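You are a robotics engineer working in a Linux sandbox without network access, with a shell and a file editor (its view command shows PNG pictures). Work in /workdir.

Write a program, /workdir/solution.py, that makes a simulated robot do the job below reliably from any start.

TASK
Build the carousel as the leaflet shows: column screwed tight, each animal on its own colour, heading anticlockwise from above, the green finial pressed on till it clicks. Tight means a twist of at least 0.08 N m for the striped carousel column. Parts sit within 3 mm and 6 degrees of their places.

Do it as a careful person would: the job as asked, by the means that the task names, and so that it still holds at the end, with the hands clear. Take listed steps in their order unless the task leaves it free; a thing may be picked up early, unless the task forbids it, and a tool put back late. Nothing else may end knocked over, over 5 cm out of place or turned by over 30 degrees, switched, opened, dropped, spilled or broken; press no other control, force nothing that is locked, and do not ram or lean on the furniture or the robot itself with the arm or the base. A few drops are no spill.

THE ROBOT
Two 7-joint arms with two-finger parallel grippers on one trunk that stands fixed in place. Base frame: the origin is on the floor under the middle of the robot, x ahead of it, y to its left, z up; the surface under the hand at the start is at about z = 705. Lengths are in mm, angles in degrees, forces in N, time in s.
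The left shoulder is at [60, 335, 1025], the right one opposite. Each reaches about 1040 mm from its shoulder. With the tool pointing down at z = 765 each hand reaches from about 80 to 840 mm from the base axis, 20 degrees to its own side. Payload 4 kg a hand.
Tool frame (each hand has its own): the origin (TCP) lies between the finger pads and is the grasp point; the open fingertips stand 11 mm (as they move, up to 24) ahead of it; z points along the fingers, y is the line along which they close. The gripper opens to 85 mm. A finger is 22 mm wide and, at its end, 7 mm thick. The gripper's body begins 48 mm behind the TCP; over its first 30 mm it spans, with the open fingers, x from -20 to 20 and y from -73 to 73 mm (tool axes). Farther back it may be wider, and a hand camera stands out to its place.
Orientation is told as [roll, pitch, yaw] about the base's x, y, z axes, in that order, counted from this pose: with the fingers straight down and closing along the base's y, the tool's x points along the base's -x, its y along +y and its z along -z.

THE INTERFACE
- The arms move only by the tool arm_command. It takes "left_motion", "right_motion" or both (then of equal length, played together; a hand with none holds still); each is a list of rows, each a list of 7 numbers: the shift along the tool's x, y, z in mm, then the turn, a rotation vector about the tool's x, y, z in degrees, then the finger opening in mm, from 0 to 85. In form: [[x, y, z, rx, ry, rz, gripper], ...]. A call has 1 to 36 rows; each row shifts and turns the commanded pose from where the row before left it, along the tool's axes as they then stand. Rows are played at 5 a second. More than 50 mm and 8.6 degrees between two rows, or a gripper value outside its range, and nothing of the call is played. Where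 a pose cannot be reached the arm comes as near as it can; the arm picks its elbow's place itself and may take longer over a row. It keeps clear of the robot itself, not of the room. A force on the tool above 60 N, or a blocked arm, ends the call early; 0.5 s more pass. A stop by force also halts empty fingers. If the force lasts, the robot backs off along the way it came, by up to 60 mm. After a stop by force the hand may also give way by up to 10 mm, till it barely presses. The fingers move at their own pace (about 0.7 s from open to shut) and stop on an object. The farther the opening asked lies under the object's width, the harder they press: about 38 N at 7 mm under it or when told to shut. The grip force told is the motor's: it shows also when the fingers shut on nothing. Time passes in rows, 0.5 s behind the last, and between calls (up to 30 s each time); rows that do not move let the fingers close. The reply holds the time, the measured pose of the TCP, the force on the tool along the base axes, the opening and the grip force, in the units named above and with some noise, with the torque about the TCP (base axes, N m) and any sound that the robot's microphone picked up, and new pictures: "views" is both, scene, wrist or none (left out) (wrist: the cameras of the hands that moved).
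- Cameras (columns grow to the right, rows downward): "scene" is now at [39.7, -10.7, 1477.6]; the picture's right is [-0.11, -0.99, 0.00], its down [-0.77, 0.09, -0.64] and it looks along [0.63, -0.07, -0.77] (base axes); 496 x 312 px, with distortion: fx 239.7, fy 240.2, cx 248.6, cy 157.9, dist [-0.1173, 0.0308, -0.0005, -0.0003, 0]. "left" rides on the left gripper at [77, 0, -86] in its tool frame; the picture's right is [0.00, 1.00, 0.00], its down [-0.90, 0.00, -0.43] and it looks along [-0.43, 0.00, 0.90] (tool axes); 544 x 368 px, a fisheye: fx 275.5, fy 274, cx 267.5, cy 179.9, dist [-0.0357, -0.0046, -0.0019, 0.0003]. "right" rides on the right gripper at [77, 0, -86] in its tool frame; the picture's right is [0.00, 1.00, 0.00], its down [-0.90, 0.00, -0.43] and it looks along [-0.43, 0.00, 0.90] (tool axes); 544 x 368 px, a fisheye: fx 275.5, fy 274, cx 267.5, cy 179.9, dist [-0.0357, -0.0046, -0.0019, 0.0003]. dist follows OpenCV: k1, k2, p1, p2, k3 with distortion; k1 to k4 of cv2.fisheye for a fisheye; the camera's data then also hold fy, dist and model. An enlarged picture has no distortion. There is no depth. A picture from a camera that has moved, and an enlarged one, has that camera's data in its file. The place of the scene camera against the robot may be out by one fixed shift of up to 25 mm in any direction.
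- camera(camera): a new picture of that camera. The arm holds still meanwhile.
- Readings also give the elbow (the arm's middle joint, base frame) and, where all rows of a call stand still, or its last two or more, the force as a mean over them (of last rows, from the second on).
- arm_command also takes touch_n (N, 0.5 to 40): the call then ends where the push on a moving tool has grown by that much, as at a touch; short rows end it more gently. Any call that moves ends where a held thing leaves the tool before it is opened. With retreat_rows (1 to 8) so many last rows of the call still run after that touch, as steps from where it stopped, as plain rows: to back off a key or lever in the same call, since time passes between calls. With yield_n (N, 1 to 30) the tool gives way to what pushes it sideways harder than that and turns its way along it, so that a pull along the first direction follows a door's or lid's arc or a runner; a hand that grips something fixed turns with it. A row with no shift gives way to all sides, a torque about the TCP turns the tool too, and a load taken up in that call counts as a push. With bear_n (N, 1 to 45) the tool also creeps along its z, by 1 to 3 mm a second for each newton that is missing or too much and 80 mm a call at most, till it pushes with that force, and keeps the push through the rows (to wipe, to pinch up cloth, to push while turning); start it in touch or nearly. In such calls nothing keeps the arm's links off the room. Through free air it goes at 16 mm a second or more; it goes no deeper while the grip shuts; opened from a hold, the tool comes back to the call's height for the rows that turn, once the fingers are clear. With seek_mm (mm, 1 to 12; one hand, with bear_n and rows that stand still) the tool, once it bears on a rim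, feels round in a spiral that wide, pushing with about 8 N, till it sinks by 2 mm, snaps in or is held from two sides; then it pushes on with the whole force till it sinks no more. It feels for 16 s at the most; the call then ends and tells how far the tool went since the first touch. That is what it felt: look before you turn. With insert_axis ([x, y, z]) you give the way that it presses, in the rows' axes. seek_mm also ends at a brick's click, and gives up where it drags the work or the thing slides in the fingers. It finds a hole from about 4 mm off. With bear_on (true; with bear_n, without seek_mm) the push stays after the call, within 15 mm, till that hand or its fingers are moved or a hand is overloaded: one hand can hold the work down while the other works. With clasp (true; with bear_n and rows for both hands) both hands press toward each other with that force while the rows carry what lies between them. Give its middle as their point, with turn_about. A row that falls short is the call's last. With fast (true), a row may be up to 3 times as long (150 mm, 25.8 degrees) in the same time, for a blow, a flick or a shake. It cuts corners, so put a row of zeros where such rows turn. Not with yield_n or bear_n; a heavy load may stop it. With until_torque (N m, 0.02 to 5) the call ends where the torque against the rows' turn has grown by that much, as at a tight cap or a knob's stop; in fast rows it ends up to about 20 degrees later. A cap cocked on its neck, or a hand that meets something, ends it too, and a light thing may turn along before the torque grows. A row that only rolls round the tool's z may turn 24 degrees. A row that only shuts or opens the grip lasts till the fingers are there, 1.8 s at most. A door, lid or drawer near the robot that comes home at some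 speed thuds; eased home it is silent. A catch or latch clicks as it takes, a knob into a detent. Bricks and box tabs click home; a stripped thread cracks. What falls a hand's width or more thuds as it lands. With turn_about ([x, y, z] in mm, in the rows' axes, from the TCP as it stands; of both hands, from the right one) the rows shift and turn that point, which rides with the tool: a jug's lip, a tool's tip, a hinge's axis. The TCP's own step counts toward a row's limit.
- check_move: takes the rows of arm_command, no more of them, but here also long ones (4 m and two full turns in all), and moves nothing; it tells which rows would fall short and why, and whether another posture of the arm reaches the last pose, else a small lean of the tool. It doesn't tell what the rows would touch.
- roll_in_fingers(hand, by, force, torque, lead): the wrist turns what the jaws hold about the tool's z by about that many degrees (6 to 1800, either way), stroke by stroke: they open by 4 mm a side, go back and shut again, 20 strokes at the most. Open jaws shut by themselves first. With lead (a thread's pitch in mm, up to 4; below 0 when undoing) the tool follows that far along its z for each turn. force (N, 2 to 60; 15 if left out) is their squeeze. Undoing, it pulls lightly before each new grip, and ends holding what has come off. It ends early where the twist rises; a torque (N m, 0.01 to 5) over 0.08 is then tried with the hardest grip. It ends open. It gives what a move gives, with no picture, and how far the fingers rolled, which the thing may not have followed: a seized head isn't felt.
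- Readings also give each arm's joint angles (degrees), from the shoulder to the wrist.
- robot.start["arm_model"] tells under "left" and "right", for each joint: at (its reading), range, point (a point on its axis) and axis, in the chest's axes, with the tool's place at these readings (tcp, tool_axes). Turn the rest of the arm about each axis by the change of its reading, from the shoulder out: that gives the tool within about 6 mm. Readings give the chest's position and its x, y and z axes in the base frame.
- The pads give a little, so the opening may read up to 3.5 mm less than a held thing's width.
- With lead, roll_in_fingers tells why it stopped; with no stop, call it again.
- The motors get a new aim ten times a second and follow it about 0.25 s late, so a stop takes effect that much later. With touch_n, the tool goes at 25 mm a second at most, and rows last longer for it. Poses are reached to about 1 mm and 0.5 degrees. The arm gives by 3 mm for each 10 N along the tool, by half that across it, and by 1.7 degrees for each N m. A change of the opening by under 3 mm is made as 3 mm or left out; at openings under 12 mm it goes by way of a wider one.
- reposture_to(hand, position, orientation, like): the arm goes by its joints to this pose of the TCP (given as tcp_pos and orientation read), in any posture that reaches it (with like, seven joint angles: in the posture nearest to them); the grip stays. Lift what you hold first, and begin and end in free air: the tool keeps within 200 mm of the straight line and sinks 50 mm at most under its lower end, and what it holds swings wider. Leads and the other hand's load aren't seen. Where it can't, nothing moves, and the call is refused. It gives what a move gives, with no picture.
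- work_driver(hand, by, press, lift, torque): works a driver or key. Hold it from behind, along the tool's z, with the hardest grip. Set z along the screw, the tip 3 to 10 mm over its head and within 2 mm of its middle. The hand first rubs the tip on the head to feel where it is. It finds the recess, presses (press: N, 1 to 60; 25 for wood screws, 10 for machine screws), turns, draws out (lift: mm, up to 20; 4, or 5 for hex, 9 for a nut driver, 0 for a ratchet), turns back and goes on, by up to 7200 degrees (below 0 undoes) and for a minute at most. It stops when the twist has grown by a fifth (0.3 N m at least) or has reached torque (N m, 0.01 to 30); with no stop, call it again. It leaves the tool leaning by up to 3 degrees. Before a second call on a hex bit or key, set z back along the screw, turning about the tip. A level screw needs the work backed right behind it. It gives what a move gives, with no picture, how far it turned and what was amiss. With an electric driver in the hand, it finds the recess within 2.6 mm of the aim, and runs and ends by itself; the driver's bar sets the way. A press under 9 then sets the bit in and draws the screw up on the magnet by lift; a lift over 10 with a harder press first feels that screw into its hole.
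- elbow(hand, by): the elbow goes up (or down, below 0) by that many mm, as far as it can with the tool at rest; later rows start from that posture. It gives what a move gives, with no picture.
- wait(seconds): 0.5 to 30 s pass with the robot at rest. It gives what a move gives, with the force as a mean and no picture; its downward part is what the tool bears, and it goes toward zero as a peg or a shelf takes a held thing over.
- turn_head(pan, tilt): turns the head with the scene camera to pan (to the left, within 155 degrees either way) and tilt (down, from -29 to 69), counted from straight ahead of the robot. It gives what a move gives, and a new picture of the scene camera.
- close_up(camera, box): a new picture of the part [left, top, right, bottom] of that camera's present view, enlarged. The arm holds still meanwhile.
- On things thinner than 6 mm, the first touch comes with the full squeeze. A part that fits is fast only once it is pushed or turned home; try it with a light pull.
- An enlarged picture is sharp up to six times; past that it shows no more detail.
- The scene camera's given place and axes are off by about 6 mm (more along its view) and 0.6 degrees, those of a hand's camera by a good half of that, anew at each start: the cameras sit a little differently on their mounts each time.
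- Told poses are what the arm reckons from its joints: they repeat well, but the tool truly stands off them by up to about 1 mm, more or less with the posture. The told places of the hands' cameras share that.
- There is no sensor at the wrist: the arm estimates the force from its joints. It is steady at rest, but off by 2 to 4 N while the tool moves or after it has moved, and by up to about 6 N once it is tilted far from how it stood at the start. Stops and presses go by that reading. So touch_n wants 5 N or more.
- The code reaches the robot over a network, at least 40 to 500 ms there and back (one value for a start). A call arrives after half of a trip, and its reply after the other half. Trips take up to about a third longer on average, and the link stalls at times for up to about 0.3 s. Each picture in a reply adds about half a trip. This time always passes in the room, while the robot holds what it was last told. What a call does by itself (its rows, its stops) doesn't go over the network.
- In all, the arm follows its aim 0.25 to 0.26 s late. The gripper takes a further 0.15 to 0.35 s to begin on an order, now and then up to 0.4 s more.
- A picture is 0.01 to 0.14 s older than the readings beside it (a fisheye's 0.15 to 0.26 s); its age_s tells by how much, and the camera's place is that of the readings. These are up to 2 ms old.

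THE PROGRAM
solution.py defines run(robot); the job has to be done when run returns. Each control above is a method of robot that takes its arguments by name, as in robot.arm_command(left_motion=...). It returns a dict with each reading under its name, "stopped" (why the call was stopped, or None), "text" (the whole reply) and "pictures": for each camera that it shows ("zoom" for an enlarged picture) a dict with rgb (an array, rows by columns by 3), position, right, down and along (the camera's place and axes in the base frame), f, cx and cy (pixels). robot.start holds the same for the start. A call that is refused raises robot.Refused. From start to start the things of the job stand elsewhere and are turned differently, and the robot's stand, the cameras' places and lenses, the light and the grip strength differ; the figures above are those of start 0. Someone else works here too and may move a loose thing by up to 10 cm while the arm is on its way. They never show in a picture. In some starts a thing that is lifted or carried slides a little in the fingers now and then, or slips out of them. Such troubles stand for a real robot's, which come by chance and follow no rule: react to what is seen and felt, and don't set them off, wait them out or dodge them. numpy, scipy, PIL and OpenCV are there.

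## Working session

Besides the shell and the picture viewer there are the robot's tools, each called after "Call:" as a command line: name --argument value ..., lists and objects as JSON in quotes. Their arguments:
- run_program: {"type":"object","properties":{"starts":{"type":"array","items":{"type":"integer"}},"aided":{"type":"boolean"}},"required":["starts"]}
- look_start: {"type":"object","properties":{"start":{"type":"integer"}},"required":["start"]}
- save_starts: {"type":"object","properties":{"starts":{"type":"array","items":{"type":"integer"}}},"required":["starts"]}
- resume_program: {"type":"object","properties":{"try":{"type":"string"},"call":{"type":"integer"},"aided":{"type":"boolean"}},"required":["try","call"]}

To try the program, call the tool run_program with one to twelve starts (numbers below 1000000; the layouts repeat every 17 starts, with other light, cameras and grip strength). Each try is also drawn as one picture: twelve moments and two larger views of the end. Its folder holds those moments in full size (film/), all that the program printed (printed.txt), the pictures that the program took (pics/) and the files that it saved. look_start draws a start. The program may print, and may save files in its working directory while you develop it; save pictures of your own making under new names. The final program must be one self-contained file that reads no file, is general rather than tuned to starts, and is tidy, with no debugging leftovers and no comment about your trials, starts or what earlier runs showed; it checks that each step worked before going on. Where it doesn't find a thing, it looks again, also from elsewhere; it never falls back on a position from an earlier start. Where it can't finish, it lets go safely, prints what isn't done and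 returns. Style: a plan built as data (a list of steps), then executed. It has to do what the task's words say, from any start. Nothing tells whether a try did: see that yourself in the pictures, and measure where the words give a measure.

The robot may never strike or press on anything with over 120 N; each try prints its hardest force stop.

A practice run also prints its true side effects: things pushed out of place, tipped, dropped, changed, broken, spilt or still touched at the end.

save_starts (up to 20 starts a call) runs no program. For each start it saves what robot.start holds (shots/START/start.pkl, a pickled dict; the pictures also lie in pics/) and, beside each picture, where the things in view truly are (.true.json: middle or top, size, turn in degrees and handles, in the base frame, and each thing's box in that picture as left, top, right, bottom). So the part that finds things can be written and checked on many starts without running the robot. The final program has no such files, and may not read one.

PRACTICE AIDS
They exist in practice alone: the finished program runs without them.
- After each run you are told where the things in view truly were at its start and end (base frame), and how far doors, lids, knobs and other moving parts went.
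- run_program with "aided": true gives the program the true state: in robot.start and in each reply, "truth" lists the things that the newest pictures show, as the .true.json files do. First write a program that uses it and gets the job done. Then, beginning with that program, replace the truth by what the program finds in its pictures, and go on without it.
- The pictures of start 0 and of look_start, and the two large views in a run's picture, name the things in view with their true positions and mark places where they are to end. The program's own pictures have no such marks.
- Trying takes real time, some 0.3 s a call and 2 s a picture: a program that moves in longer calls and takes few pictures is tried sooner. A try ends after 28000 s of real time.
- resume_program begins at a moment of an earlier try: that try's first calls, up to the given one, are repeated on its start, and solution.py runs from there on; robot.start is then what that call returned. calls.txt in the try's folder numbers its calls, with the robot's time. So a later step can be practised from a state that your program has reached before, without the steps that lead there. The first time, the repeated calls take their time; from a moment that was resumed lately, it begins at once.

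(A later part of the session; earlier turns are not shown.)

```bash
cd /workdir/dev; cat a_geometry.py b_shapes.py c_vision.py
```

```text
"""Builds the toy carousel as its leaflet shows.

Every part is found by fitting a model of its edges to the hand cameras' pictures, taken with a grasp
chosen for reach and clearance, measured again in the fingers and then put on under a force guard.
Lengths are in mm, angles in degrees, forces in N.  Poses are 4 x 4 matrices in the base frame.
"""
from collections import namedtuple
from functools import lru_cache
from itertools import product

import cv2
import numpy as np
from scipy.spatial.transform import Rotation

# ------------------------------------------------------------------------------------------ geometry

X, Y, Z = np.eye(3)
DOWN = np.diag([-1.0, 1.0, -1.0])  # the tool's axes with the fingers straight down
inv, norm = np.linalg.inv, np.linalg.norm


def rot(vector):
    return Rotation.from_rotvec(np.array(vector, float), degrees=True).as_matrix()


def rotvec(matrix):
    return Rotation.from_matrix(matrix).as_rotvec(degrees=True)


def frame(position=(0, 0, 0), axes=np.eye(3)):
    pose = np.eye(4)
    pose[:3, :3], pose[:3, 3] = axes, position
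    return pose


def apply(pose, points):
    return np.asarray(points, float) @ pose[:3, :3].T + pose[:3, 3]


def shifted(pose, shift):
    return frame(shift) @ pose


def turned(pose, vector, pivot):
    return frame(pivot, rot(vector)) @ frame(-np.asarray(pivot, float)) @ pose


def unit(vectors):
    return vectors / (norm(vectors, axis=-1, keepdims=True) + 1e-12)


def wrap(angle, period=360):
    return (angle + period / 2) % period - period / 2


def bearing(vector):
    return np.degrees(np.arctan2(vector[..., 1], vector[..., 0]))


def radial(angle):
    angle = np.radians(angle)
    return np.stack([np.cos(angle), np.sin(angle), 0 * angle], -1)


def swing(start, end):
    """The rotation vector of the shortest turn that takes one direction to another."""
    axis = np.cross(start, end)
    return unit(axis) * np.degrees(np.arctan2(norm(axis), start @ end))


def tilt(pose):
    return norm(swing(Z, pose[:3, 2]))


def heading(pose):
    """The turn about the vertical that is left of a pose once it is set upright."""
    return bearing(rot(swing(pose[:3, 2], Z)) @ pose[:3, 0])


def upright(position, yaw=0.0):
    return frame(position, rot(yaw * Z))


def angle_between(first, second):
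    return np.degrees(np.arccos(np.clip((unit(first) * unit(second)).sum(-1), -1, 1)))


def apart(first, second):
    """The distance and the angle between two poses."""
    cosine = ((first[:3, :3] * second[:3, :3]).sum() - 1) / 2
    return norm(first[:3, 3] - second[:3, 3]), np.degrees(np.arccos(np.clip(cosine, -1, 1)))


def attitude(yaw, pitch=0.0):
    """The tool's axes at a yaw; a pitch leans the tool away from its camera's side."""
    return rot(yaw * Z) @ rot(pitch * Y) @ DOWN


# -------------------------------------------------------------------------------------------- shapes

# Colours as log(red / green), log(blue / green), which shade and brightness hardly change.
PAINTS = {'red': (1.05, -0.25), 'pink': (0.5, 0.08), 'orange': (0.57, -0.88), 'yellow': (0.24, -1.15),
          'green': (-0.55, -0.65), 'teal': (-0.8, -0.1), 'blue': (-0.5, 0.38), 'white': (0.03, -0.07),
          'wood': (0.19, -0.4), 'amber': (0.34, -0.85)}
CHANNELS = list(PAINTS) + ['light', 'tray']


def stroke(corners, spacing, closed=True):
    """Points along a line through corners, with their tangents."""
    corners = np.asarray(corners, float)
    points, tangents = [], []
    for a, b in zip(corners, np.roll(corners, -1, 0) if closed else corners[1:]):
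        count = max(1, round(norm(b - a) / spacing))
        points.append(a + np.outer((np.arange(count) + 0.5) / count, b - a))
        tangents.append(np.tile(unit(b - a), (count, 1)))
    return np.vstack(points), np.vstack(tangents)


def arc(centre, radius, start=0, end=360, spacing=1.5):
    count = max(8, round(abs(np.radians(end - start)) * radius / spacing))
    return np.asarray(centre, float) + radius * radial(np.linspace(start, end, count + 1))


class Shape:
    """A solid, turned about z or (given a width) cut out of a board, and the edges seen on it.

    The section is listed anticlockwise as (radius or x, z).  An edge sample holds its place, its tangent,
    the way to its coloured side, and the normals of the faces that meet there.
    """
    GRID, MARGIN = 0.25, 30

    def __init__(self, section, paint, width=None):
        self.section, self.paint, self.width = np.array(section, float), paint, width
        whole = self.section if width else np.vstack([self.section, self.section[::-1] * [-1, 1]])
        self.corner = whole.min(0) - self.MARGIN
        size = np.ceil((np.ptp(whole, axis=0) + 2 * self.MARGIN) / self.GRID).astype(int)
        solid = np.zeros(size[::-1], np.uint8)
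        cv2.fillPoly(solid, [np.round((whole - self.corner) / self.GRID).astype(np.int32)], 1)
        outer, inner = (cv2.distanceTransform(mask, cv2.DIST_L2, 5) for mask in (1 - solid, solid))
        self.field = (outer - inner) * self.GRID
        line = np.vstack([self.section, stroke(self.section, 4)[0]])
        if width:
            self.skin = np.vstack([np.insert(line, 1, y, 1) for y in np.linspace(-width / 2, width / 2, 5)])
        else:
            self.skin = np.vstack([arc(z * Z, r, spacing=max(3, r / 6)) for r, z in line if r > 0])
        self.centre = (self.skin.min(0) + self.skin.max(0)) / 2
        self.radius = norm(self.skin - self.centre, axis=1).max()
        self.edges, self.channels, self.drawn = np.zeros((0, 5, 3)), np.zeros(0, int), np.zeros(0, bool)

    def distance(self, points):
        """The signed distance from the solid, up to about MARGIN."""
        across = points[..., 0] if self.width else np.hypot(points[..., 0], points[..., 1])
        i, j = (np.clip(np.round((v - self.corner[k]) / self.GRID), 0, self.field.shape[1 - k] - 1).astype(int)
                for k, v in enumerate((across, points[..., 2])))
        return np.maximum(self.field[j, i], abs(points[..., 1]) - self.width / 2) if self.width else self.field[j, i]

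    def crossed(self, points, eye, margin=-0.5, beyond=1):
        """Whether the solid lies in front of each point as seen from an eye, and whether behind it."""
        sight = unit(eye - points)
        nearest = np.einsum('ij,ij->i', self.centre - points, sight)
        near = norm(points + nearest[:, None] * sight - self.centre, axis=1) < self.radius
        steps = nearest[near] + np.arange(-self.radius, self.radius, 2.0)[:, None]
        inside = self.distance(points[near] + steps[..., None] * sight[near]) < margin
        result = np.zeros((2, len(points)), bool)
        result[:, near] = (inside & (steps > beyond)).any(0), (inside & (steps < -beyond)).any(0)
        return result

    def hides(self, points, eye):
        return self.crossed(points, eye, 0.7, 4)[0]

    def add(self, channel, points, tangents, first, second=None):
        """With two normals an edge counts where it is on the outline; with one it is drawn on that face."""
        inward = np.cross(first, tangents) if second is None else -(first + second)
        edges = np.stack(np.broadcast_arrays(points, tangents, unit(inward), first,
                                             first if second is None else second), -2).reshape(-1, 5, 3)
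        self.edges = np.vstack([self.edges, edges])
        self.channels = np.append(self.channels, np.full(len(edges), CHANNELS.index(channel)))
        self.drawn = np.append(self.drawn, np.full(len(edges), second is None))

    def draw(self, channel, corners, normal=Z, spacing=1.5):
        """A line on a face, with the channel high on its left."""
        self.add(channel, *stroke(corners, spacing, closed=False), normal)
        return self

    def outline(self, channel=None, heights=(-1, 999), spacing=1.2):
        channel = channel or self.paint
        corners = np.insert(self.section, 1, 0, 1)
        sides = unit(np.roll(corners, -1, 0) - corners)
        normals = np.cross(Y, sides)
        for k, (corner, normal, before) in enumerate(zip(corners, normals, np.roll(normals, 1, 0))):
            points, tangents = stroke([corner, corners[(k + 1) % len(corners)]], spacing, closed=False)
            keep = (points[:, 2] >= heights[0]) & (points[:, 2] <= heights[1])
            convex = before @ sides[k] < -1e-3 and heights[0] <= corner[2] <= heights[1]
            if self.width:
                for side in (-Y, Y):
                    self.add(channel, points + side * self.width / 2, tangents, side, normal)
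                if convex:
                    ends = [corner - Y * self.width / 2, corner + Y * self.width / 2]
                    self.add(channel, *stroke(ends, spacing, closed=False), before, normal)
                continue
            for angle in np.arange(0, 360, 4) if abs(normal[0]) > 1e-3 and points[0, 0] > 0 else []:
                turn, back, on = (rot((angle + d) * Z) for d in (0, -2, 2))
                self.add(channel, points[keep] @ turn.T, tangents[keep] @ turn.T, back @ normal, on @ normal)
            if convex and corner[0] > 0:
                out = arc([0, 0, 0], corner[0], spacing=spacing)[:-1] / corner[0]
                self.add(channel, corner[0] * out + corner[2] * Z, np.cross(Z, out),
                         before[0] * out + before[2] * Z, normal[0] * out + normal[2] * Z)
        return self


def board(length, width, height, paint='wood'):
    return Shape([(-length / 2, 0), (length / 2, 0), (length / 2, height), (-length / 2, height)], paint, width)


class Rim(Shape):
    """The wall round a tray."""

    def __init__(self):
        super().__init__(board(260, 300, 14).section, 'tray', 300)
        self.outline(spacing=6)
        self.skin = np.vstack([stroke([(x, y, 14), (-x, y, 14), (-x, -y, 14), (x, -y, 14)], 4)[0]
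                               for x, y in ((130, 150), (122, 142))])

    def distance(self, points):
        return np.maximum(super().distance(points), (np.array([122, 142]) - abs(points[..., :2])).min(-1))


def animal(section, paint):
    shape = Shape(section, paint, width=20).outline()
    back = shape.skin[(abs(shape.skin[:, 0]) < 7) & (shape.skin[:, 1] == 0) & (shape.skin[:, 2] > 20)]
    back = back[np.argsort(back[:, 0])]
    bore = arc([0, 0, 0], 4.4, 360, 0, spacing=1.5)
    bore[:, 2] = np.interp(bore[:, 0], back[:, 0], back[:, 2])
    return shape.draw('light', bore)


def foot():
    return Shape([(0, 0), (61, 0), (66, 3.3), (66, 14.5), (20, 20), (7, 20), (7, 61), (4, 61), (4, 72), (0, 72)],
                 'teal').outline(heights=(0, 19), spacing=2)


def ring():
    shape = Shape([(7.4, 0), (19, 0), (20, 1), (20, 11), (19, 12), (7.4, 12)], 'orange').outline(spacing=0.8)
    return shape.draw('light', arc(12 * Z, 7.4, 360, 0, 1.5))


def platform():
    shape = Shape([(0, 0), (75, 0), (75, 14), (16, 14), (16, 28), (0, 28)], 'white').outline(heights=(0, 14), spacing=3)
    patch = np.vstack([arc([53, 0, 14], 19, 160, 420), [[61, 17.2, 14], [42.7, 32, 14], [36.5, 9.4, 14]]])
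    for angle, paint in zip(range(0, 360, 90), PATCHES):
        turn = rot(angle * Z).T
        shape.draw(paint, patch @ turn).draw(paint, arc([53, 0, 14], 5.7, 360, 0) @ turn)
    return shape


def column():
    shape = Shape([(0, 0), (13, 0), (13, 62), (12, 63), (4.5, 63), (4.5, 101), (3, 101), (3, 109), (0, 109)], 'red')
    shape.outline('white', (59, 63), spacing=0.9)
    out = radial(np.arange(0, 360, 5))
    for low in 5.8 + 15 * np.arange(4):
        shape.outline(heights=(low + 1.5, low + 4.5), spacing=0.7)
        for height, way in ((low, 1), (low + 6, -1)):
            shape.add('red', 13 * out + height * Z, way * np.cross(Z, out), out)
    return shape


def canopy():
    shape = Shape([(0, 0), (74, 0), (74, 8), (42, 8), (13, 26), (13, 38), (0, 38)], 'red')
    angles = np.arange(0, 360, 1.5)
    rim, along = stroke((72.4 + 2.2 * abs(np.sin(np.radians(8 * angles))))[:, None] * radial(angles), 3)
    for face, height in ((-Z, 0), (Z, 8)):
        shape.add('red', rim + height * Z, along, face, np.cross(along, Z))
    for angle in range(0, 360, 45):
        white = [13.3 * radial(angle + 33.75) + 26 * Z, *arc(8.6 * Z, 42, angle + 33.75, angle + 11.25),
                 13.3 * radial(angle + 11.25) + 26 * Z]
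        shape.draw('red', white, unit(18 * radial(angle + 22.5) + 29 * Z))
    for angle in range(0, 360, 90):
        shape.draw('light', arc(53 * radial(angle) + 8 * Z, 4.9, 360, 0, 0.8))
    return shape


def pole():
    return Shape([(0, 0), (2.6, 0), (4, 1.5), (4, 98.5), (2.6, 100), (0, 100)], 'amber').outline(spacing=0.8)


def finial():
    return Shape([(0, 0), (8.8, 0), (8.8, 9.3), (11.6, 16), (11.5, 18.7), (8, 25), (1, 27.2), (0, 27.2)],
                 'green').outline(spacing=0.6)


PATCHES = ['red', 'yellow', 'blue', 'pink']  # anticlockwise round the platform

# The animals' side views as x, z pairs, the nose toward +x and the bore along x = 0.
PROFILES = {
    'dog': [(-19.9, 0), (-10.2, 0), (-10.2, 9.2), (-2.2, 8.9), (2.8, 9.2), (9, 10.1), (9, 0), (17.8, 0), (17.8, 21.8),
            (21.1, 23), (22.8, 24.2), (29.7, 24.9), (29.7, 30.8), (25.9, 31.9), (24.5, 34.9), (22, 36.9), (18.6, 37.8),
            (14.9, 37.9), (11, 42), (10.3, 36.6), (8.5, 32.4), (8.5, 25.7), (1.1, 26.6), (-4.7, 26.8), (-12.2, 25.7),
            (-18.9, 23), (-25.1, 32.3), (-27.9, 30.8), (-22.1, 16.1), (-19.9, 14.3)],
    'duck': [(-14.7, 0), (13.2, 0), (16.4, 6.3), (19, 9.3), (19.9, 12.7), (19, 16.2), (19.8, 23.5), (22.8, 27),
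             (29.9, 28.8), (29.9, 30.5), (21.9, 33.2), (20.3, 36.2), (17.8, 38.2), (14, 39), (10.3, 37.8), (7.8, 34.9),
             (7, 30.8), (8, 26.6), (9.6, 23), (4, 24.1), (-1.8, 24.5), (-9.3, 23.9), (-16.1, 22), (-27.6, 27.8),
             (-23.3, 14.5), (-23.7, 12.7), (-22.9, 9.3), (-19.7, 5.9), (-17.2, 4.5)],
    'fish': [(-14.8, 0), (16.9, 0), (13.7, 7.8), (18.5, 9.2), (23.5, 11.7), (26.8, 15.2), (27.8, 19.2), (26.8, 22.6),
             (23.5, 26.2), (20.2, 28.2), (16.2, 29.4), (11, 35.8), (10.3, 30.5), (4.8, 30.8), (-1.9, 30.5),
             (-8.2, 28.9), (-13.2, 26.4), (-17.2, 22.7), (-27.9, 31.8), (-27.9, 6.9), (-17.2, 15.3), (-13.3, 11.8),
             (-9.2, 9.6)],
    'rabbit': [(-16.9, 0), (20.7, 0), (18.8, 5.8), (17, 6.4), (17.8, 11.4), (18.2, 15.6), (21.5, 16.1), (24.8, 17.6),
               (27.3, 20.6), (28.2, 24.1), (27.3, 27.7), (24.8, 30.6), (21.5, 31.9), (17.8, 32.1), (17.7, 38.1),
               (16.3, 42.3), (14, 44.7), (11.9, 43.1), (10.7, 38.9), (10.5, 33.9), (11.3, 28.9), (9.4, 24.1),
               (3.2, 25.9), (-3.5, 26.6), (-10.2, 25.8), (-16, 23.1), (-20.2, 19.4), (-21.8, 15.8), (-24.8, 15.4),
               (-27, 13.5), (-28, 10.6), (-27, 7.7), (-24.8, 6), (-22.2, 5.8), (-19.3, 7.1), (-16.9, 4.9)],
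}


# -------------------------------------------------------------------------------------------- vision

Fit = namedtuple('Fit', 'pose share count')  # share: the part of the edges in view that was found


def remap(image, pixels):
    return cv2.remap(image, pixels.astype(np.float32), None, cv2.INTER_LINEAR, borderMode=cv2.BORDER_REPLICATE)


def grid(reach, step, first=X, second=Y):
    steps = np.arange(-(reach // step), reach // step + 1) * step
    return np.array([a * first + b * second for a, b in product(steps, steps)])


class View:
    """What a camera at a pose can see.  An enlarged picture may be aimed off the camera's axis."""

    def __init__(self, picture, camera, aim=np.eye(3)):
        self.picture, self.camera, self.aim = picture, camera, aim
        self.focal = np.array([picture['f'], picture.get('fy', picture['f'])])
        self.middle = np.array([picture['cx'], picture['cy']])
        self.size = np.array(picture['rgb'].shape[1::-1])
        self.blockers = []  # (shape or hand, pose)

    def project(self, points, camera=None):
        local = apply(inv((self.camera if camera is None else camera) @ frame(axes=self.aim)), points)
        off = np.hypot(local[..., 0], local[..., 1]) + 1e-9
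        if self.picture.get('model') == 'fisheye':
            angle = np.minimum(np.arctan2(off, local[..., 2]), 1.5)
            spread = angle * np.polyval([*self.picture['dist'][::-1], 1], angle ** 2)
        else:
            spread = off / np.maximum(local[..., 2], 1e-3)
        return self.middle + self.focal * local[..., :2] * (spread / off)[..., None]

    def scale(self, points):
        """Pixels per mm."""
        return self.focal[0] / norm(points - self.camera[:3, 3], axis=-1)

    def sees(self, points):
        pixels = self.project(points) - self.size / 2
        seen = (abs(pixels) < self.size / 2 - 5).all(1)
        if self.picture.get('model') == 'fisheye':
            seen &= norm(pixels, axis=1) < 0.48 * self.size[0]
        for body, pose in self.blockers:
            seen[seen] = ~body.hides(apply(inv(pose), points[seen]), apply(inv(pose), self.camera[:3, 3]))
        return seen

    def facing(self, shape, pose, most):
        """The indices of the edge samples that are on the outline or on a face turned to the camera."""
        sight = unit(apply(inv(pose), self.camera[:3, 3]) - shape.edges[:, 0])
        first, second, along = (np.einsum('ij,ij->i', sight, shape.edges[:, k]) for k in (3, 4, 1))
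        index = np.flatnonzero(np.where(shape.drawn, first > 0.15, first * second < 0) & (abs(along) < 0.97))
        return index[::1 + len(index) // most]

    def edges(self, shape, pose, most=700):
        """The indices of the edge samples in plain view, their pixels and their inward normals."""
        index = self.facing(shape, pose, most)
        front, behind = shape.crossed(shape.edges[index, 0], apply(inv(pose), self.camera[:3, 3]))
        index = index[~front & (shape.drawn[index] | ~behind)]
        index = index[self.sees(apply(pose, shape.edges[index, 0]))]
        points, tangents, inward = (shape.edges[index, k] for k in range(3))
        pixels, ahead, inside = (self.project(apply(pose, points + 0.1 * step)) for step in (0, tangents, inward))
        normals = unit(ahead - pixels) @ [[0, 1], [-1, 0]]
        return index, pixels, normals * np.sign(np.einsum('ij,ij->i', normals, inside - pixels))[:, None]


class Shot(View):
    """A picture that was taken."""

    def __init__(self, picture, camera, aim=np.eye(3)):
        super().__init__(picture, camera, aim)
        self.rgb = cv2.GaussianBlur(picture['rgb'].astype(np.float32), (0, 0), 0.7)
        self.logs = np.log(cv2.GaussianBlur(self.rgb, (0, 0), 0.8) + 6)
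        self.maps = {}

    def channel(self, name):
        """For a paint: 1 where the picture has it, falling to 0 at each paint that is clearly another."""
        if name not in self.maps:
            colour = self.logs[..., ::2] - self.logs[..., 1:2]
            if name == 'light':
                values = self.logs.max(2)
            elif name == 'tray':  # the trays are a little pinker than the table
                values = np.clip(4 * colour.sum(2), -2.5, 0.5)
            else:
                own = np.array(PAINTS[name])
                values = np.clip(np.min([(colour - other) @ (own - other) / norm(own - other) ** 2
                                         for other in PAINTS.values() if norm(own - other) > 0.35], 0), 0, 1.2)
            self.maps[name] = values.astype(np.float32)
        return self.maps[name]

    def sample(self, channels, pixels):
        """Values at pixels (one row for each edge sample), each row in its own channel."""
        values = np.zeros(pixels.shape[:2], np.float32)
        for index in np.unique(channels):
            rows = channels == index
            values[rows] = remap(self.channel(CHANNELS[index]), pixels[rows])
        return values

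    def seek(self, channels, pixels, normals, reach):
        """How far along its normal the picture's edge lies from each sample (pixels); nan where there is none."""
        steps = np.arange(-np.ceil(reach.max()) - 5, np.ceil(reach.max()) + 5.1, 0.5)
        lines = pixels[:, None] + steps[:, None] * normals[:, None]
        values, light = self.sample(channels, lines), remap(self.channel('light'), lines)
        alike = np.minimum(values[:, 10:], values[:, :-10]) * (channels < len(PAINTS))[:, None]
        shade = np.minimum(alike * abs(light[:, 10:] - light[:, :-10]), 0.3)  # all that shows on a ground of its paint
        rise = np.pad(np.maximum(values[:, 10:] - values[:, :-10], shade), ((0, 0), (5, 5)))
        rise *= abs(steps) <= reach[:, None]
        best = np.clip(np.argmax(rise * (1 - 0.3 * abs(steps) / reach[:, None]), 1), 7, len(steps) - 8)
        rows = np.arange(len(best))
        colours = remap(self.rgb, lines[rows[:, None], best[:, None] + np.arange(-7, 8)])
        change = colours[:, -3:].mean(1) - colours[:, :3].mean(1)
        slope = np.maximum(np.einsum('ijk,ik->ij', np.diff(colours, axis=1), change), 0) ** 2 + 1e-9
        found = steps[best] + slope @ (np.arange(14) - 6.5) * 0.5 / slope.sum(1)
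        return np.where(rise[rows, best] > 0.2, found, np.nan)

    def spots(self, paint, low, high, size, count):
        """The places on a level oblong where a blotch of this paint, of about this size, shows best."""
        points = np.stack(np.meshgrid(*(np.arange(low[k], high[k], 3.0) for k in (0, 1)), low[2]), -1)[:, :, 0]
        painted = np.clip(2 * remap(self.channel(paint), self.project(points)) - 0.6, 0, 1)
        inner, outer = (cv2.GaussianBlur(painted, (0, 0), k * size / 3) for k in (0.35, 0.8))
        response = inner - outer
        peaks = (response == cv2.dilate(response, np.ones((int(size / 6) * 2 + 1,) * 2))) & (response > 0.02)
        found = points[peaks][np.argsort(-response[peaks])]
        sight = found - self.camera[:3, 3]
        return found[self.sees(found + sight * (TABLE_Z + 8 - low[2]) / sight[:, 2:])][:count]


def search(shape, shot, poses, shifts, blur=2.5):
    """Each of poses moved by the shift that suits the picture best, with its score; the best come first."""
    ranked = []
    for pose in poses:
        index, _, normals = shot.edges(shape, pose, most=160)
        if len(index) < 12:
            continue
        points = apply(pose, shape.edges[index, 0])
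        pixels, side = shot.project(points[:, None] + shifts), (blur * shot.scale(points)[:, None] * normals)[:, None]
        inner, outer = (shot.sample(shape.channels[index], pixels + way * side) for way in (1, -1))
        scores = np.clip(inner - outer, -0.7, 0.7).sum(0) / (len(index) + 10)
        ranked.append((scores.max(), shifted(pose, shifts[scores.argmax()])))
    return sorted(ranked, key=lambda entry: -entry[0])


def fit(shape, shots, guess, spread, reach=3.0, about=None, mount=None):
    """Refines a pose by the edges in the shots.

    spread: how far the guess may be out, along and about the axes of the frame about (the base's axes
    at the shape's centre if none is given).  Given a mount, the camera's place on the hand is refined
    too: mount is changed in place, and the shots' cameras with it.
    """
    about = frame(apply(guess, shape.centre)) if about is None else about
    spread = np.array([*spread, *([] if mount is None else [1, 1, 1.5, 0.1, 0.1, 0.1]), 0.15], float)
    change, cameras = np.zeros(len(spread)), [shot.camera for shot in shots]

    def state(change):
        shift = np.eye(4) if mount is None else frame(change[6:9], rot(change[9:12]))
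        return about @ frame(change[:3], rot(change[3:6])) @ inv(about) @ guess, shift

    for width in [reach, *np.geomspace(reach, 0.8, 5)]:
        pose, shift = state(change)
        trials = [state(change + 0.01 * step) for step in np.eye(len(change))]
        rows, total = [np.zeros((0, len(change) + 3))], 0
        for shot, camera in zip(shots, cameras):
            shot.camera = camera @ shift
            index, pixels, normals = shot.edges(shape, pose)
            total += len(index)
            if len(index):
                points = shape.edges[index, 0]
                scale = shot.scale(apply(pose, points))
                miss = shot.seek(shape.channels[index], pixels, normals, np.maximum(width * scale, 2.5)) / scale
                moved = np.array([shot.project(apply(p, points), camera @ s) for p, s in trials])
                slope = np.einsum('kij,ij->ik', moved - pixels, normals) / 0.01 / scale[:, None]
                slope[:, -1] = 1  # the last unknown is how much thinner the picture draws all things
                trust = np.full(len(index), min(1, 60 / len(index)))  # neighbouring samples err together
                rows.append(np.column_stack([slope, miss - change[-1], np.maximum(0.5, 1 / scale), trust]))
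        rows = np.vstack(rows)
        rows = rows[np.isfinite(rows[:, -3])]
        slope, (miss, slack, trust), step = rows[:, :-3], rows[:, -3:].T, np.zeros(len(change))
        for _ in range(4):
            weight = trust * 4 / slack ** 2 / (1 + ((miss - slope @ step) / np.maximum(0.4 * width, slack)) ** 2) ** 2
            step = np.linalg.solve(slope.T * weight @ slope + np.diag(spread ** -2.0),
                                   slope.T * weight @ miss - change / spread ** 2)
        change += step
    pose, shift = state(change)
    for shot, camera in zip(shots, cameras):
        shot.camera = camera @ shift
    if mount is not None:
        mount[:] = mount @ shift
    count = int((abs(miss - slope @ step) < slack).sum())
    return Fit(pose, count / max(total, 1), count)
```

```bash
cd /workdir/dev; cat d_hand.py d_parts.py e_arm.py
```

```text
# ---------------------------------------------------------------------------------------------- hand

def fingertip(opening):
    """How far the fingertips stand ahead of the TCP: they swing forward as they close."""
    return 11 + 0.95 * (np.sqrt(57.1 ** 2 - (opening / 2 - 4.9) ** 2) - 43)


def bar(start, end, *half):
    """A box from one point to another: its pose and its half sizes."""
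    start, end = np.array(start, float), np.array(end, float)
    along = unit(end - start)
    across = X if along[0] == 0 else np.cross(Y, along)
    return frame((start + end) / 2, np.stack([across, np.cross(along, across), along], 1)), [*half, norm(end - start) / 2]


@lru_cache(None)
class Hand:
    """The gripper with its camera and wrist at one opening, as boxes in the tool's frame."""

    def __init__(self, opening):
        half, tip = opening / 2, fingertip(opening)
        links = [((half + 3.5, tip), (half + 3.5, tip - 38), 11, 3.5),
                 ((half + 10.5, tip - 6), (half + 10.5, tip - 42), 7.5, 4),
                 ((half + 1, tip - 47), (half + 29, tip - 48), 14, 7),
                 ((half + 23, tip - 47), (59 + opening / 9, -74 - opening / 6), 14, 7),
                 ((half + 7.7, tip - 47), (12.7, -80), 19, 6.5)]
        boxes = [bar((0, side * a[0], a[1]), (0, side * b[0], b[1]), *size) for a, b, *size in links for side in (1, -1)]
        boxes += [bar((0, 0, -49), (0, 0, -70), 14, 30), bar((0, 0, -70), (0, 0, -100), 14, 46),
                  bar((0, 0, -98), (0, 0, -350), 40, 40), bar((-43, 0, -82), (-43, 0, -122), 13, 15),
                  bar((75, 0, -82), (86, 0, -107), 14, 14), bar((36, 0, -118), (70, 0, -102), 7, 7),
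                  bar((60, 0, -130), (60, 0, -172), 22, 52)]
        self.frames = np.array([inv(pose) for pose, _ in boxes])
        self.sizes = np.array([size for _, size in boxes])[:, None]
        self.corners = np.vstack([apply(pose, np.array(list(product((-1, 1), repeat=3))) * size) for pose, size in boxes])

    def local(self, points):
        return points @ self.frames[:, :3, :3].transpose(0, 2, 1) + self.frames[:, None, :3, 3]

    def distance(self, points):
        over = abs(self.local(points)) - self.sizes
        return (norm(np.maximum(over, 0), axis=2) + np.minimum(over.max(2), 0)).min(0)

    def hides(self, points, eye, margin=1.2):
        """Which points the fingers and the palm hide from an eye."""
        start = self.local(eye[None])[:12]
        way = self.local(points)[:12] - start + 1e-9
        ends = np.stack([(side * (self.sizes[:12] + margin) - start) / way for side in (1, -1)])
        return (np.maximum(ends.min(0).max(2), 0) < np.minimum(ends.max(0).min(2), 1)).any(0)


# --------------------------------------------------------------------------------------------- parts

TABLE_Z = 705
RIM, TRAY_FLOOR, RACK = Rim(), board(260, 300, 6), board(200, 30, 20)

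# The pads close along closing on a line of the part: centre, and half its length along line either way.
Pinch = namedtuple('Pinch', 'centre closing line half width')
# pose: the tool in the part's frame with the fingertips at the pinch's centre; bites: how much farther
# they may go, deepest first, each with the length of line that then lies on the pads.
Grasp = namedtuple('Grasp', 'pose width bites')


def round_pinches(low, high, width):
    return [Pinch((low + high) / 2 * Z, radial(angle), Z, (high - low) / 2, width) for angle in range(0, 180, 15)]


def animal_pinches(tail, nose, head):
    """From nose to tail, which leaves the bore free, and by the cheeks."""
    tail, nose, head = (np.insert(np.array(point, float), 1, 0) for point in (tail, nose, head))
    return [Pinch((tail + nose) / 2, unit(nose - tail), Y, 10, norm(nose - tail)), Pinch(head, Y, Z, 6, 20)]


def grasps_of(pinch):
    for lean, side in product((0, 5, 10, 15, 20, 25, 30, 37, 45, 53, 60), (1, -1)):
        for way in {lean, -lean}:
            ahead = rot(way * pinch.closing) @ unit(pinch.closing[2] * pinch.closing - Z)
            axes = np.stack([np.cross(side * pinch.closing, ahead), side * pinch.closing, ahead], 1)
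            raised = (lean > 40) * 4.5 * np.sign(axes[2, 0]) * X  # keeps the pads' lower corners off the ground
            line = np.outer(np.arange(0.25 - pinch.half, pinch.half, 0.5), pinch.line @ axes) - raised
            bites = [(bite, ((abs(line[:, 0]) < 11) & (line[:, 2] < bite)).sum() / 2) for bite in np.arange(13, -9, -1.5)]
            yield Grasp(frame(pinch.centre + axes @ raised - fingertip(pinch.width) * ahead, axes), pinch.width,
                        [(bite, length) for bite, length in bites if length >= 5])


class Part:
    """A kind of part.

    seat: its place in the frame of the carousel (under the foot's middle, x toward the red patch);
    entry: how far above its seat it comes free; proud: how far above it rests till it is driven home;
    home: a stop lower than this over its resting place shows that it went on;
    period: the turn after which it looks the same (0 if round); turns: the ways round it may sit;
    lying: turns that lay it on its side; aslant: how far off its axis it has to be seen from;
    blotches: paint, height and size of what shows of it from afar, if that is not all of it.
    """

    def __init__(self, shape, pinches, seat, entry, proud=0, home=20, period=0, turns=range(0, 360, 15), lying=(),
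                 aslant=0, blotches=None):
        self.shape, self.seat, self.entry, self.proud = shape, seat, entry, proud
        self.home = min(home, 0.45 * (entry - proud))
        self.period, self.turns, self.aslant = period, turns, aslant
        self.blotches = blotches or [(shape.paint, min(shape.centre[2], 14), 2 * shape.radius)]
        self.grasps = [grasp for pinch in pinches for grasp in grasps_of(pinch)
                       if angle_between(apply(grasp.pose, [77, 0, -86]) - shape.centre, Z) >= aslant]
        self.yaws = wrap(np.arange(0, period or 1, 6 if shape.radius > 60 else 15), period or 1)
        self.rests = [self.rest(yaw * Z) for yaw in self.yaws]
        self.rests += [self.rest(yaw * Z, turn) for turn in lying for yaw in range(0, 360, 8 if aslant else 15)]

    def rest(self, yaw, turn=(0, 0, 0)):
        """The part's pose with its centre over the origin, as it rests on the plane z = 0."""
        pose = frame(axes=rot(yaw) @ rot(turn))
        return shifted(pose, [*-apply(pose, self.shape.centre)[:2], -apply(pose, self.shape.skin)[:, 2].min()])


POLES = [f'{paint} pole' for paint in PATCHES]
ANIMALS = {'dog': [(-27.9, 30.8), (29.7, 30.8), (17, 30)], 'duck': [(-27.6, 28), (29.9, 29), (14, 31)],
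           'fish': [(-27.9, 19.2), (27.8, 19.2), (16, 20)], 'rabbit': [(-27.8, 9), (27.9, 26.5), (19, 25)]}
PARTS = {
    'foot': Part(foot(), round_pinches(42, 60, 14), upright(0 * Z), 0),
    'ring': Part(ring(), round_pinches(1, 11, 40), upright(20 * Z), 52),
    'platform': Part(platform(), round_pinches(15, 28, 32), upright(32 * Z), 40, period=360),
    'column': Part(column(), round_pinches(47, 62, 26), upright(61 * Z), 11, proud=3.5, lying=[90 * Y], aslant=22,
                   blotches=[('white', 63, 26), ('red', 25, 30)]),
    **{name: Part(pole(), round_pinches(74, 98, 8), upright(53 * radial(90 * k) + 35 * Z), 11, lying=[90 * Y], aslant=22,
                  blotches=[('amber', 50, 30), ('amber', 4, 40)])
       for k, name in enumerate(POLES)},
    **{name: Part(animal(PROFILES[name], PATCHES[k]), animal_pinches(*ANIMALS[name]),
                  upright(53 * radial(90 * k) + 46 * Z, 90 * k + 90), 89, period=360, turns=[0], lying=[90 * X, -90 * X])
       for k, name in enumerate(ANIMALS)},
    'canopy': Part(canopy(), round_pinches(27, 38, 26), upright(123.5 * Z), 46.5, home=6, period=90, turns=range(0, 360, 90)),
    'finial': Part(finial(), round_pinches(11, 23, 23), upright(161.5 * Z), 8.5, proud=2, lying=[81 * Y]),
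}


# ----------------------------------------------------------------------------------------------- arm

class Trouble(Exception):
    """A step did not go as it should."""


def camera_pose(picture):
    axes = np.array([picture['right'], picture['down'], picture['along']], float).T
    return frame(picture['position'], Rotation.from_matrix(axes).as_matrix())


def tool_yaw(poses):
    """The tool's turn about the vertical that is left once its lean is taken out."""
    x, z = poses[..., :3, 0], poses[..., :3, 2]
    return bearing(-x - x[..., 2:] / (1.0001 - z[..., 2:]) * z)


def clear_way(tool):
    """The steepest way up that keeps the pads in their planes."""
    return unit(Z - tool[2, 1] * tool[:3, 1])


class Arm:
    UPPER, FORE, WRIST = 421, 314, 309.5  # shoulder to elbow, elbow to wrist, wrist to TCP
    LONGEST, SHORTEST = 728, 290  # from the shoulder to the wrist

    def __init__(self, robot, side):
        self.robot, self.side, self.sign = robot, side, 1 if side == 'left' else -1
        self.shoulder = np.array([60, 335 * self.sign, 1025])
        self.rest = frame([370, 520 * self.sign, 980], attitude(200 * self.sign))
        self.heard = ''
        self.read(robot.start)
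        self.gap = min(self.opening, 85)
        self.lens = robot.start['pictures'][side]
        self.told_mount, self.correction = inv(self.pose) @ camera_pose(self.lens), np.eye(4)
        self.holds = None  # the part in the fingers
        self.held, self.width, self.source = None, None, None  # its pose and width there, and where it came from

    @property
    def mount(self):
        return self.told_mount @ self.correction

    def read(self, reply):
        def reading(name):
            return np.array(reply[f'{self.side}_{name}'], float)
        turn = Rotation.from_euler('xyz', reading('orientation'), degrees=True).as_matrix()
        self.pose, self.opening = frame(reading('tcp_pos'), turn @ DOWN), float(reading('opening'))
        self.force, self.torque, self.joints = reading('contact_force'), reading('ft_torque'), reading('joint angles')
        self.heard += ''.join(line for line in reply['text'].splitlines() if line.startswith('heard'))
        return reply

    def wrist(self, poses):
        return poses[..., :3, 3] - self.WRIST * poses[..., :3, 2] - self.shoulder

    def roll(self, poses):
        """About what the last joint reads."""
        return wrap(160 - self.sign * (tool_yaw(poses) - bearing(self.wrist(poses)))) + 20

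    def strain(self, poses):
        """A cost for how awkward poses are to the arm; infinite out of its reach."""
        wrist = self.wrist(poses)
        span = norm(wrist, axis=-1)
        slope = np.arcsin(wrist[..., 2] / span) - np.arccos(
            np.clip((span ** 2 + self.FORE ** 2 - self.UPPER ** 2) / (2 * span * self.FORE), -1, 1))
        forearm = np.cos(slope)[..., None] * radial(bearing(wrist)) + np.sin(slope)[..., None] * Z
        bend, roll = angle_between(forearm, poses[..., :3, 2]), abs(self.roll(poses))
        across = -self.sign * poses[..., 1, 3]
        cost = (angle_between(poses[..., :3, 2], -Z) + 0.05 * roll + 0.5 * np.maximum(roll - 140, 0)
                + 0.4 * np.maximum(span - 695, 0) + np.maximum(30 - bend, 0) + 0.5 * np.maximum(across - 150, 0))
        reached = (span < self.LONGEST) & (span > self.SHORTEST) & (bend > 12) & (bend < 112) & (across < 300)
        return np.where(reached, cost, np.inf)

    def aimed(self, point, axes, distance, above=0, aside=0):
        """The pose with these axes that has a point at a distance from the camera, at angles off its middle."""
        return frame(point - axes @ apply(self.mount, distance * rot([above, aside, 0]) @ Z), axes)

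    def drawn_in(self, pose):
        """The pose, moved level toward the shoulder if it is out of reach."""
        wrist = self.wrist(pose)
        excess = norm(wrist[:2]) - np.sqrt((self.LONGEST - 3) ** 2 - wrist[2] ** 2)
        return shifted(pose, -max(excess, 0) * radial(bearing(wrist)))

    def path(self, end, start=None, step=45.0):
        """Poses along the straight line, with the turn taken the way that the last joint allows."""
        start = self.pose if start is None else start
        yaw, lean, end_lean = tool_yaw(start), swing(-Z, start[:3, 2]), swing(-Z, end[:3, 2])
        turn, shift = wrap(tool_yaw(end) - yaw), end[:3, 3] - start[:3, 3]
        if abs(turn) > 25:
            roll = self.joints[6] + wrap(self.roll(start) - self.joints[6])
            roll -= self.sign * (turn - wrap(bearing(self.wrist(end)) - bearing(self.wrist(start))))
            turn -= self.sign * 360 * round((self.roll(end) - roll) / 360)
        count = int(np.ceil(max(norm(shift) / step, np.hypot(turn, norm(end_lean - lean)) / 8.1, 1)))
        return [frame(start[:3, 3] + t * shift, rot(lean + t * (end_lean - lean)) @ attitude(yaw + t * turn))
                for t in np.arange(1, count + 1) / count]

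    def play(self, rows, **options):
        """Plays rows of a shift and a turn; false if the call was stopped."""
        rows = [[*map(float, row), float(self.gap)] for row in rows]
        for first in range(0, len(rows), 36):
            reply = self.read(self.robot.arm_command(**{f'{self.side}_motion': rows[first:first + 36]}, **options))
            DEBUG.call(self, reply, len(rows), options)
            if self.holds and self.opening < max(self.width - 9, 2):
                self.holds = None
                raise Trouble('it slipped out of the fingers')
            if reply['stopped']:
                return False
        return True

    def follow(self, poses, **options):
        steps = [inv(a) @ b for a, b in zip([self.pose] + poses, poses)]
        return self.play([[*step[:3, 3], *rotvec(step[:3, :3])] for step in steps], **options)

    def move(self, pose, step=45.0, **options):
        return self.follow(self.path(pose, step=step), **options)

    def shift(self, shift, step=25.0, **options):
        return self.move(shifted(self.pose, shift), step, **options)

    def grip(self, gap):
        self.gap = float(np.clip(gap, 0, 85))
        self.play(np.zeros((1, 6)))

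    def view(self):
        return View(self.lens, self.pose @ self.mount)

    def shot(self, centre=None, radius=None):
        """A picture from the hand's camera: the whole view, or enlarged on a ball."""
        if centre is None:
            picture = self.robot.camera(camera=self.side)['pictures'][self.side]
        else:
            view = self.view()
            half = np.clip(radius * view.scale(centre) * 1.05, 45, 180)
            middle = np.clip(view.project(centre), half, view.size - half)
            box = [*map(float, middle - half), *map(float, middle + half)]
            picture = self.robot.close_up(camera=self.side, box=box)['pictures']['zoom']
        told = camera_pose(picture)
        aim = (self.pose @ self.told_mount)[:3, :3].T @ told[:3, :3]
        shot = Shot(picture, told @ frame(axes=aim.T) @ self.correction, aim)
        shot.blockers = [(Hand(round(self.opening)), self.pose)]
        DEBUG.shot(self, shot)
        return shot
```

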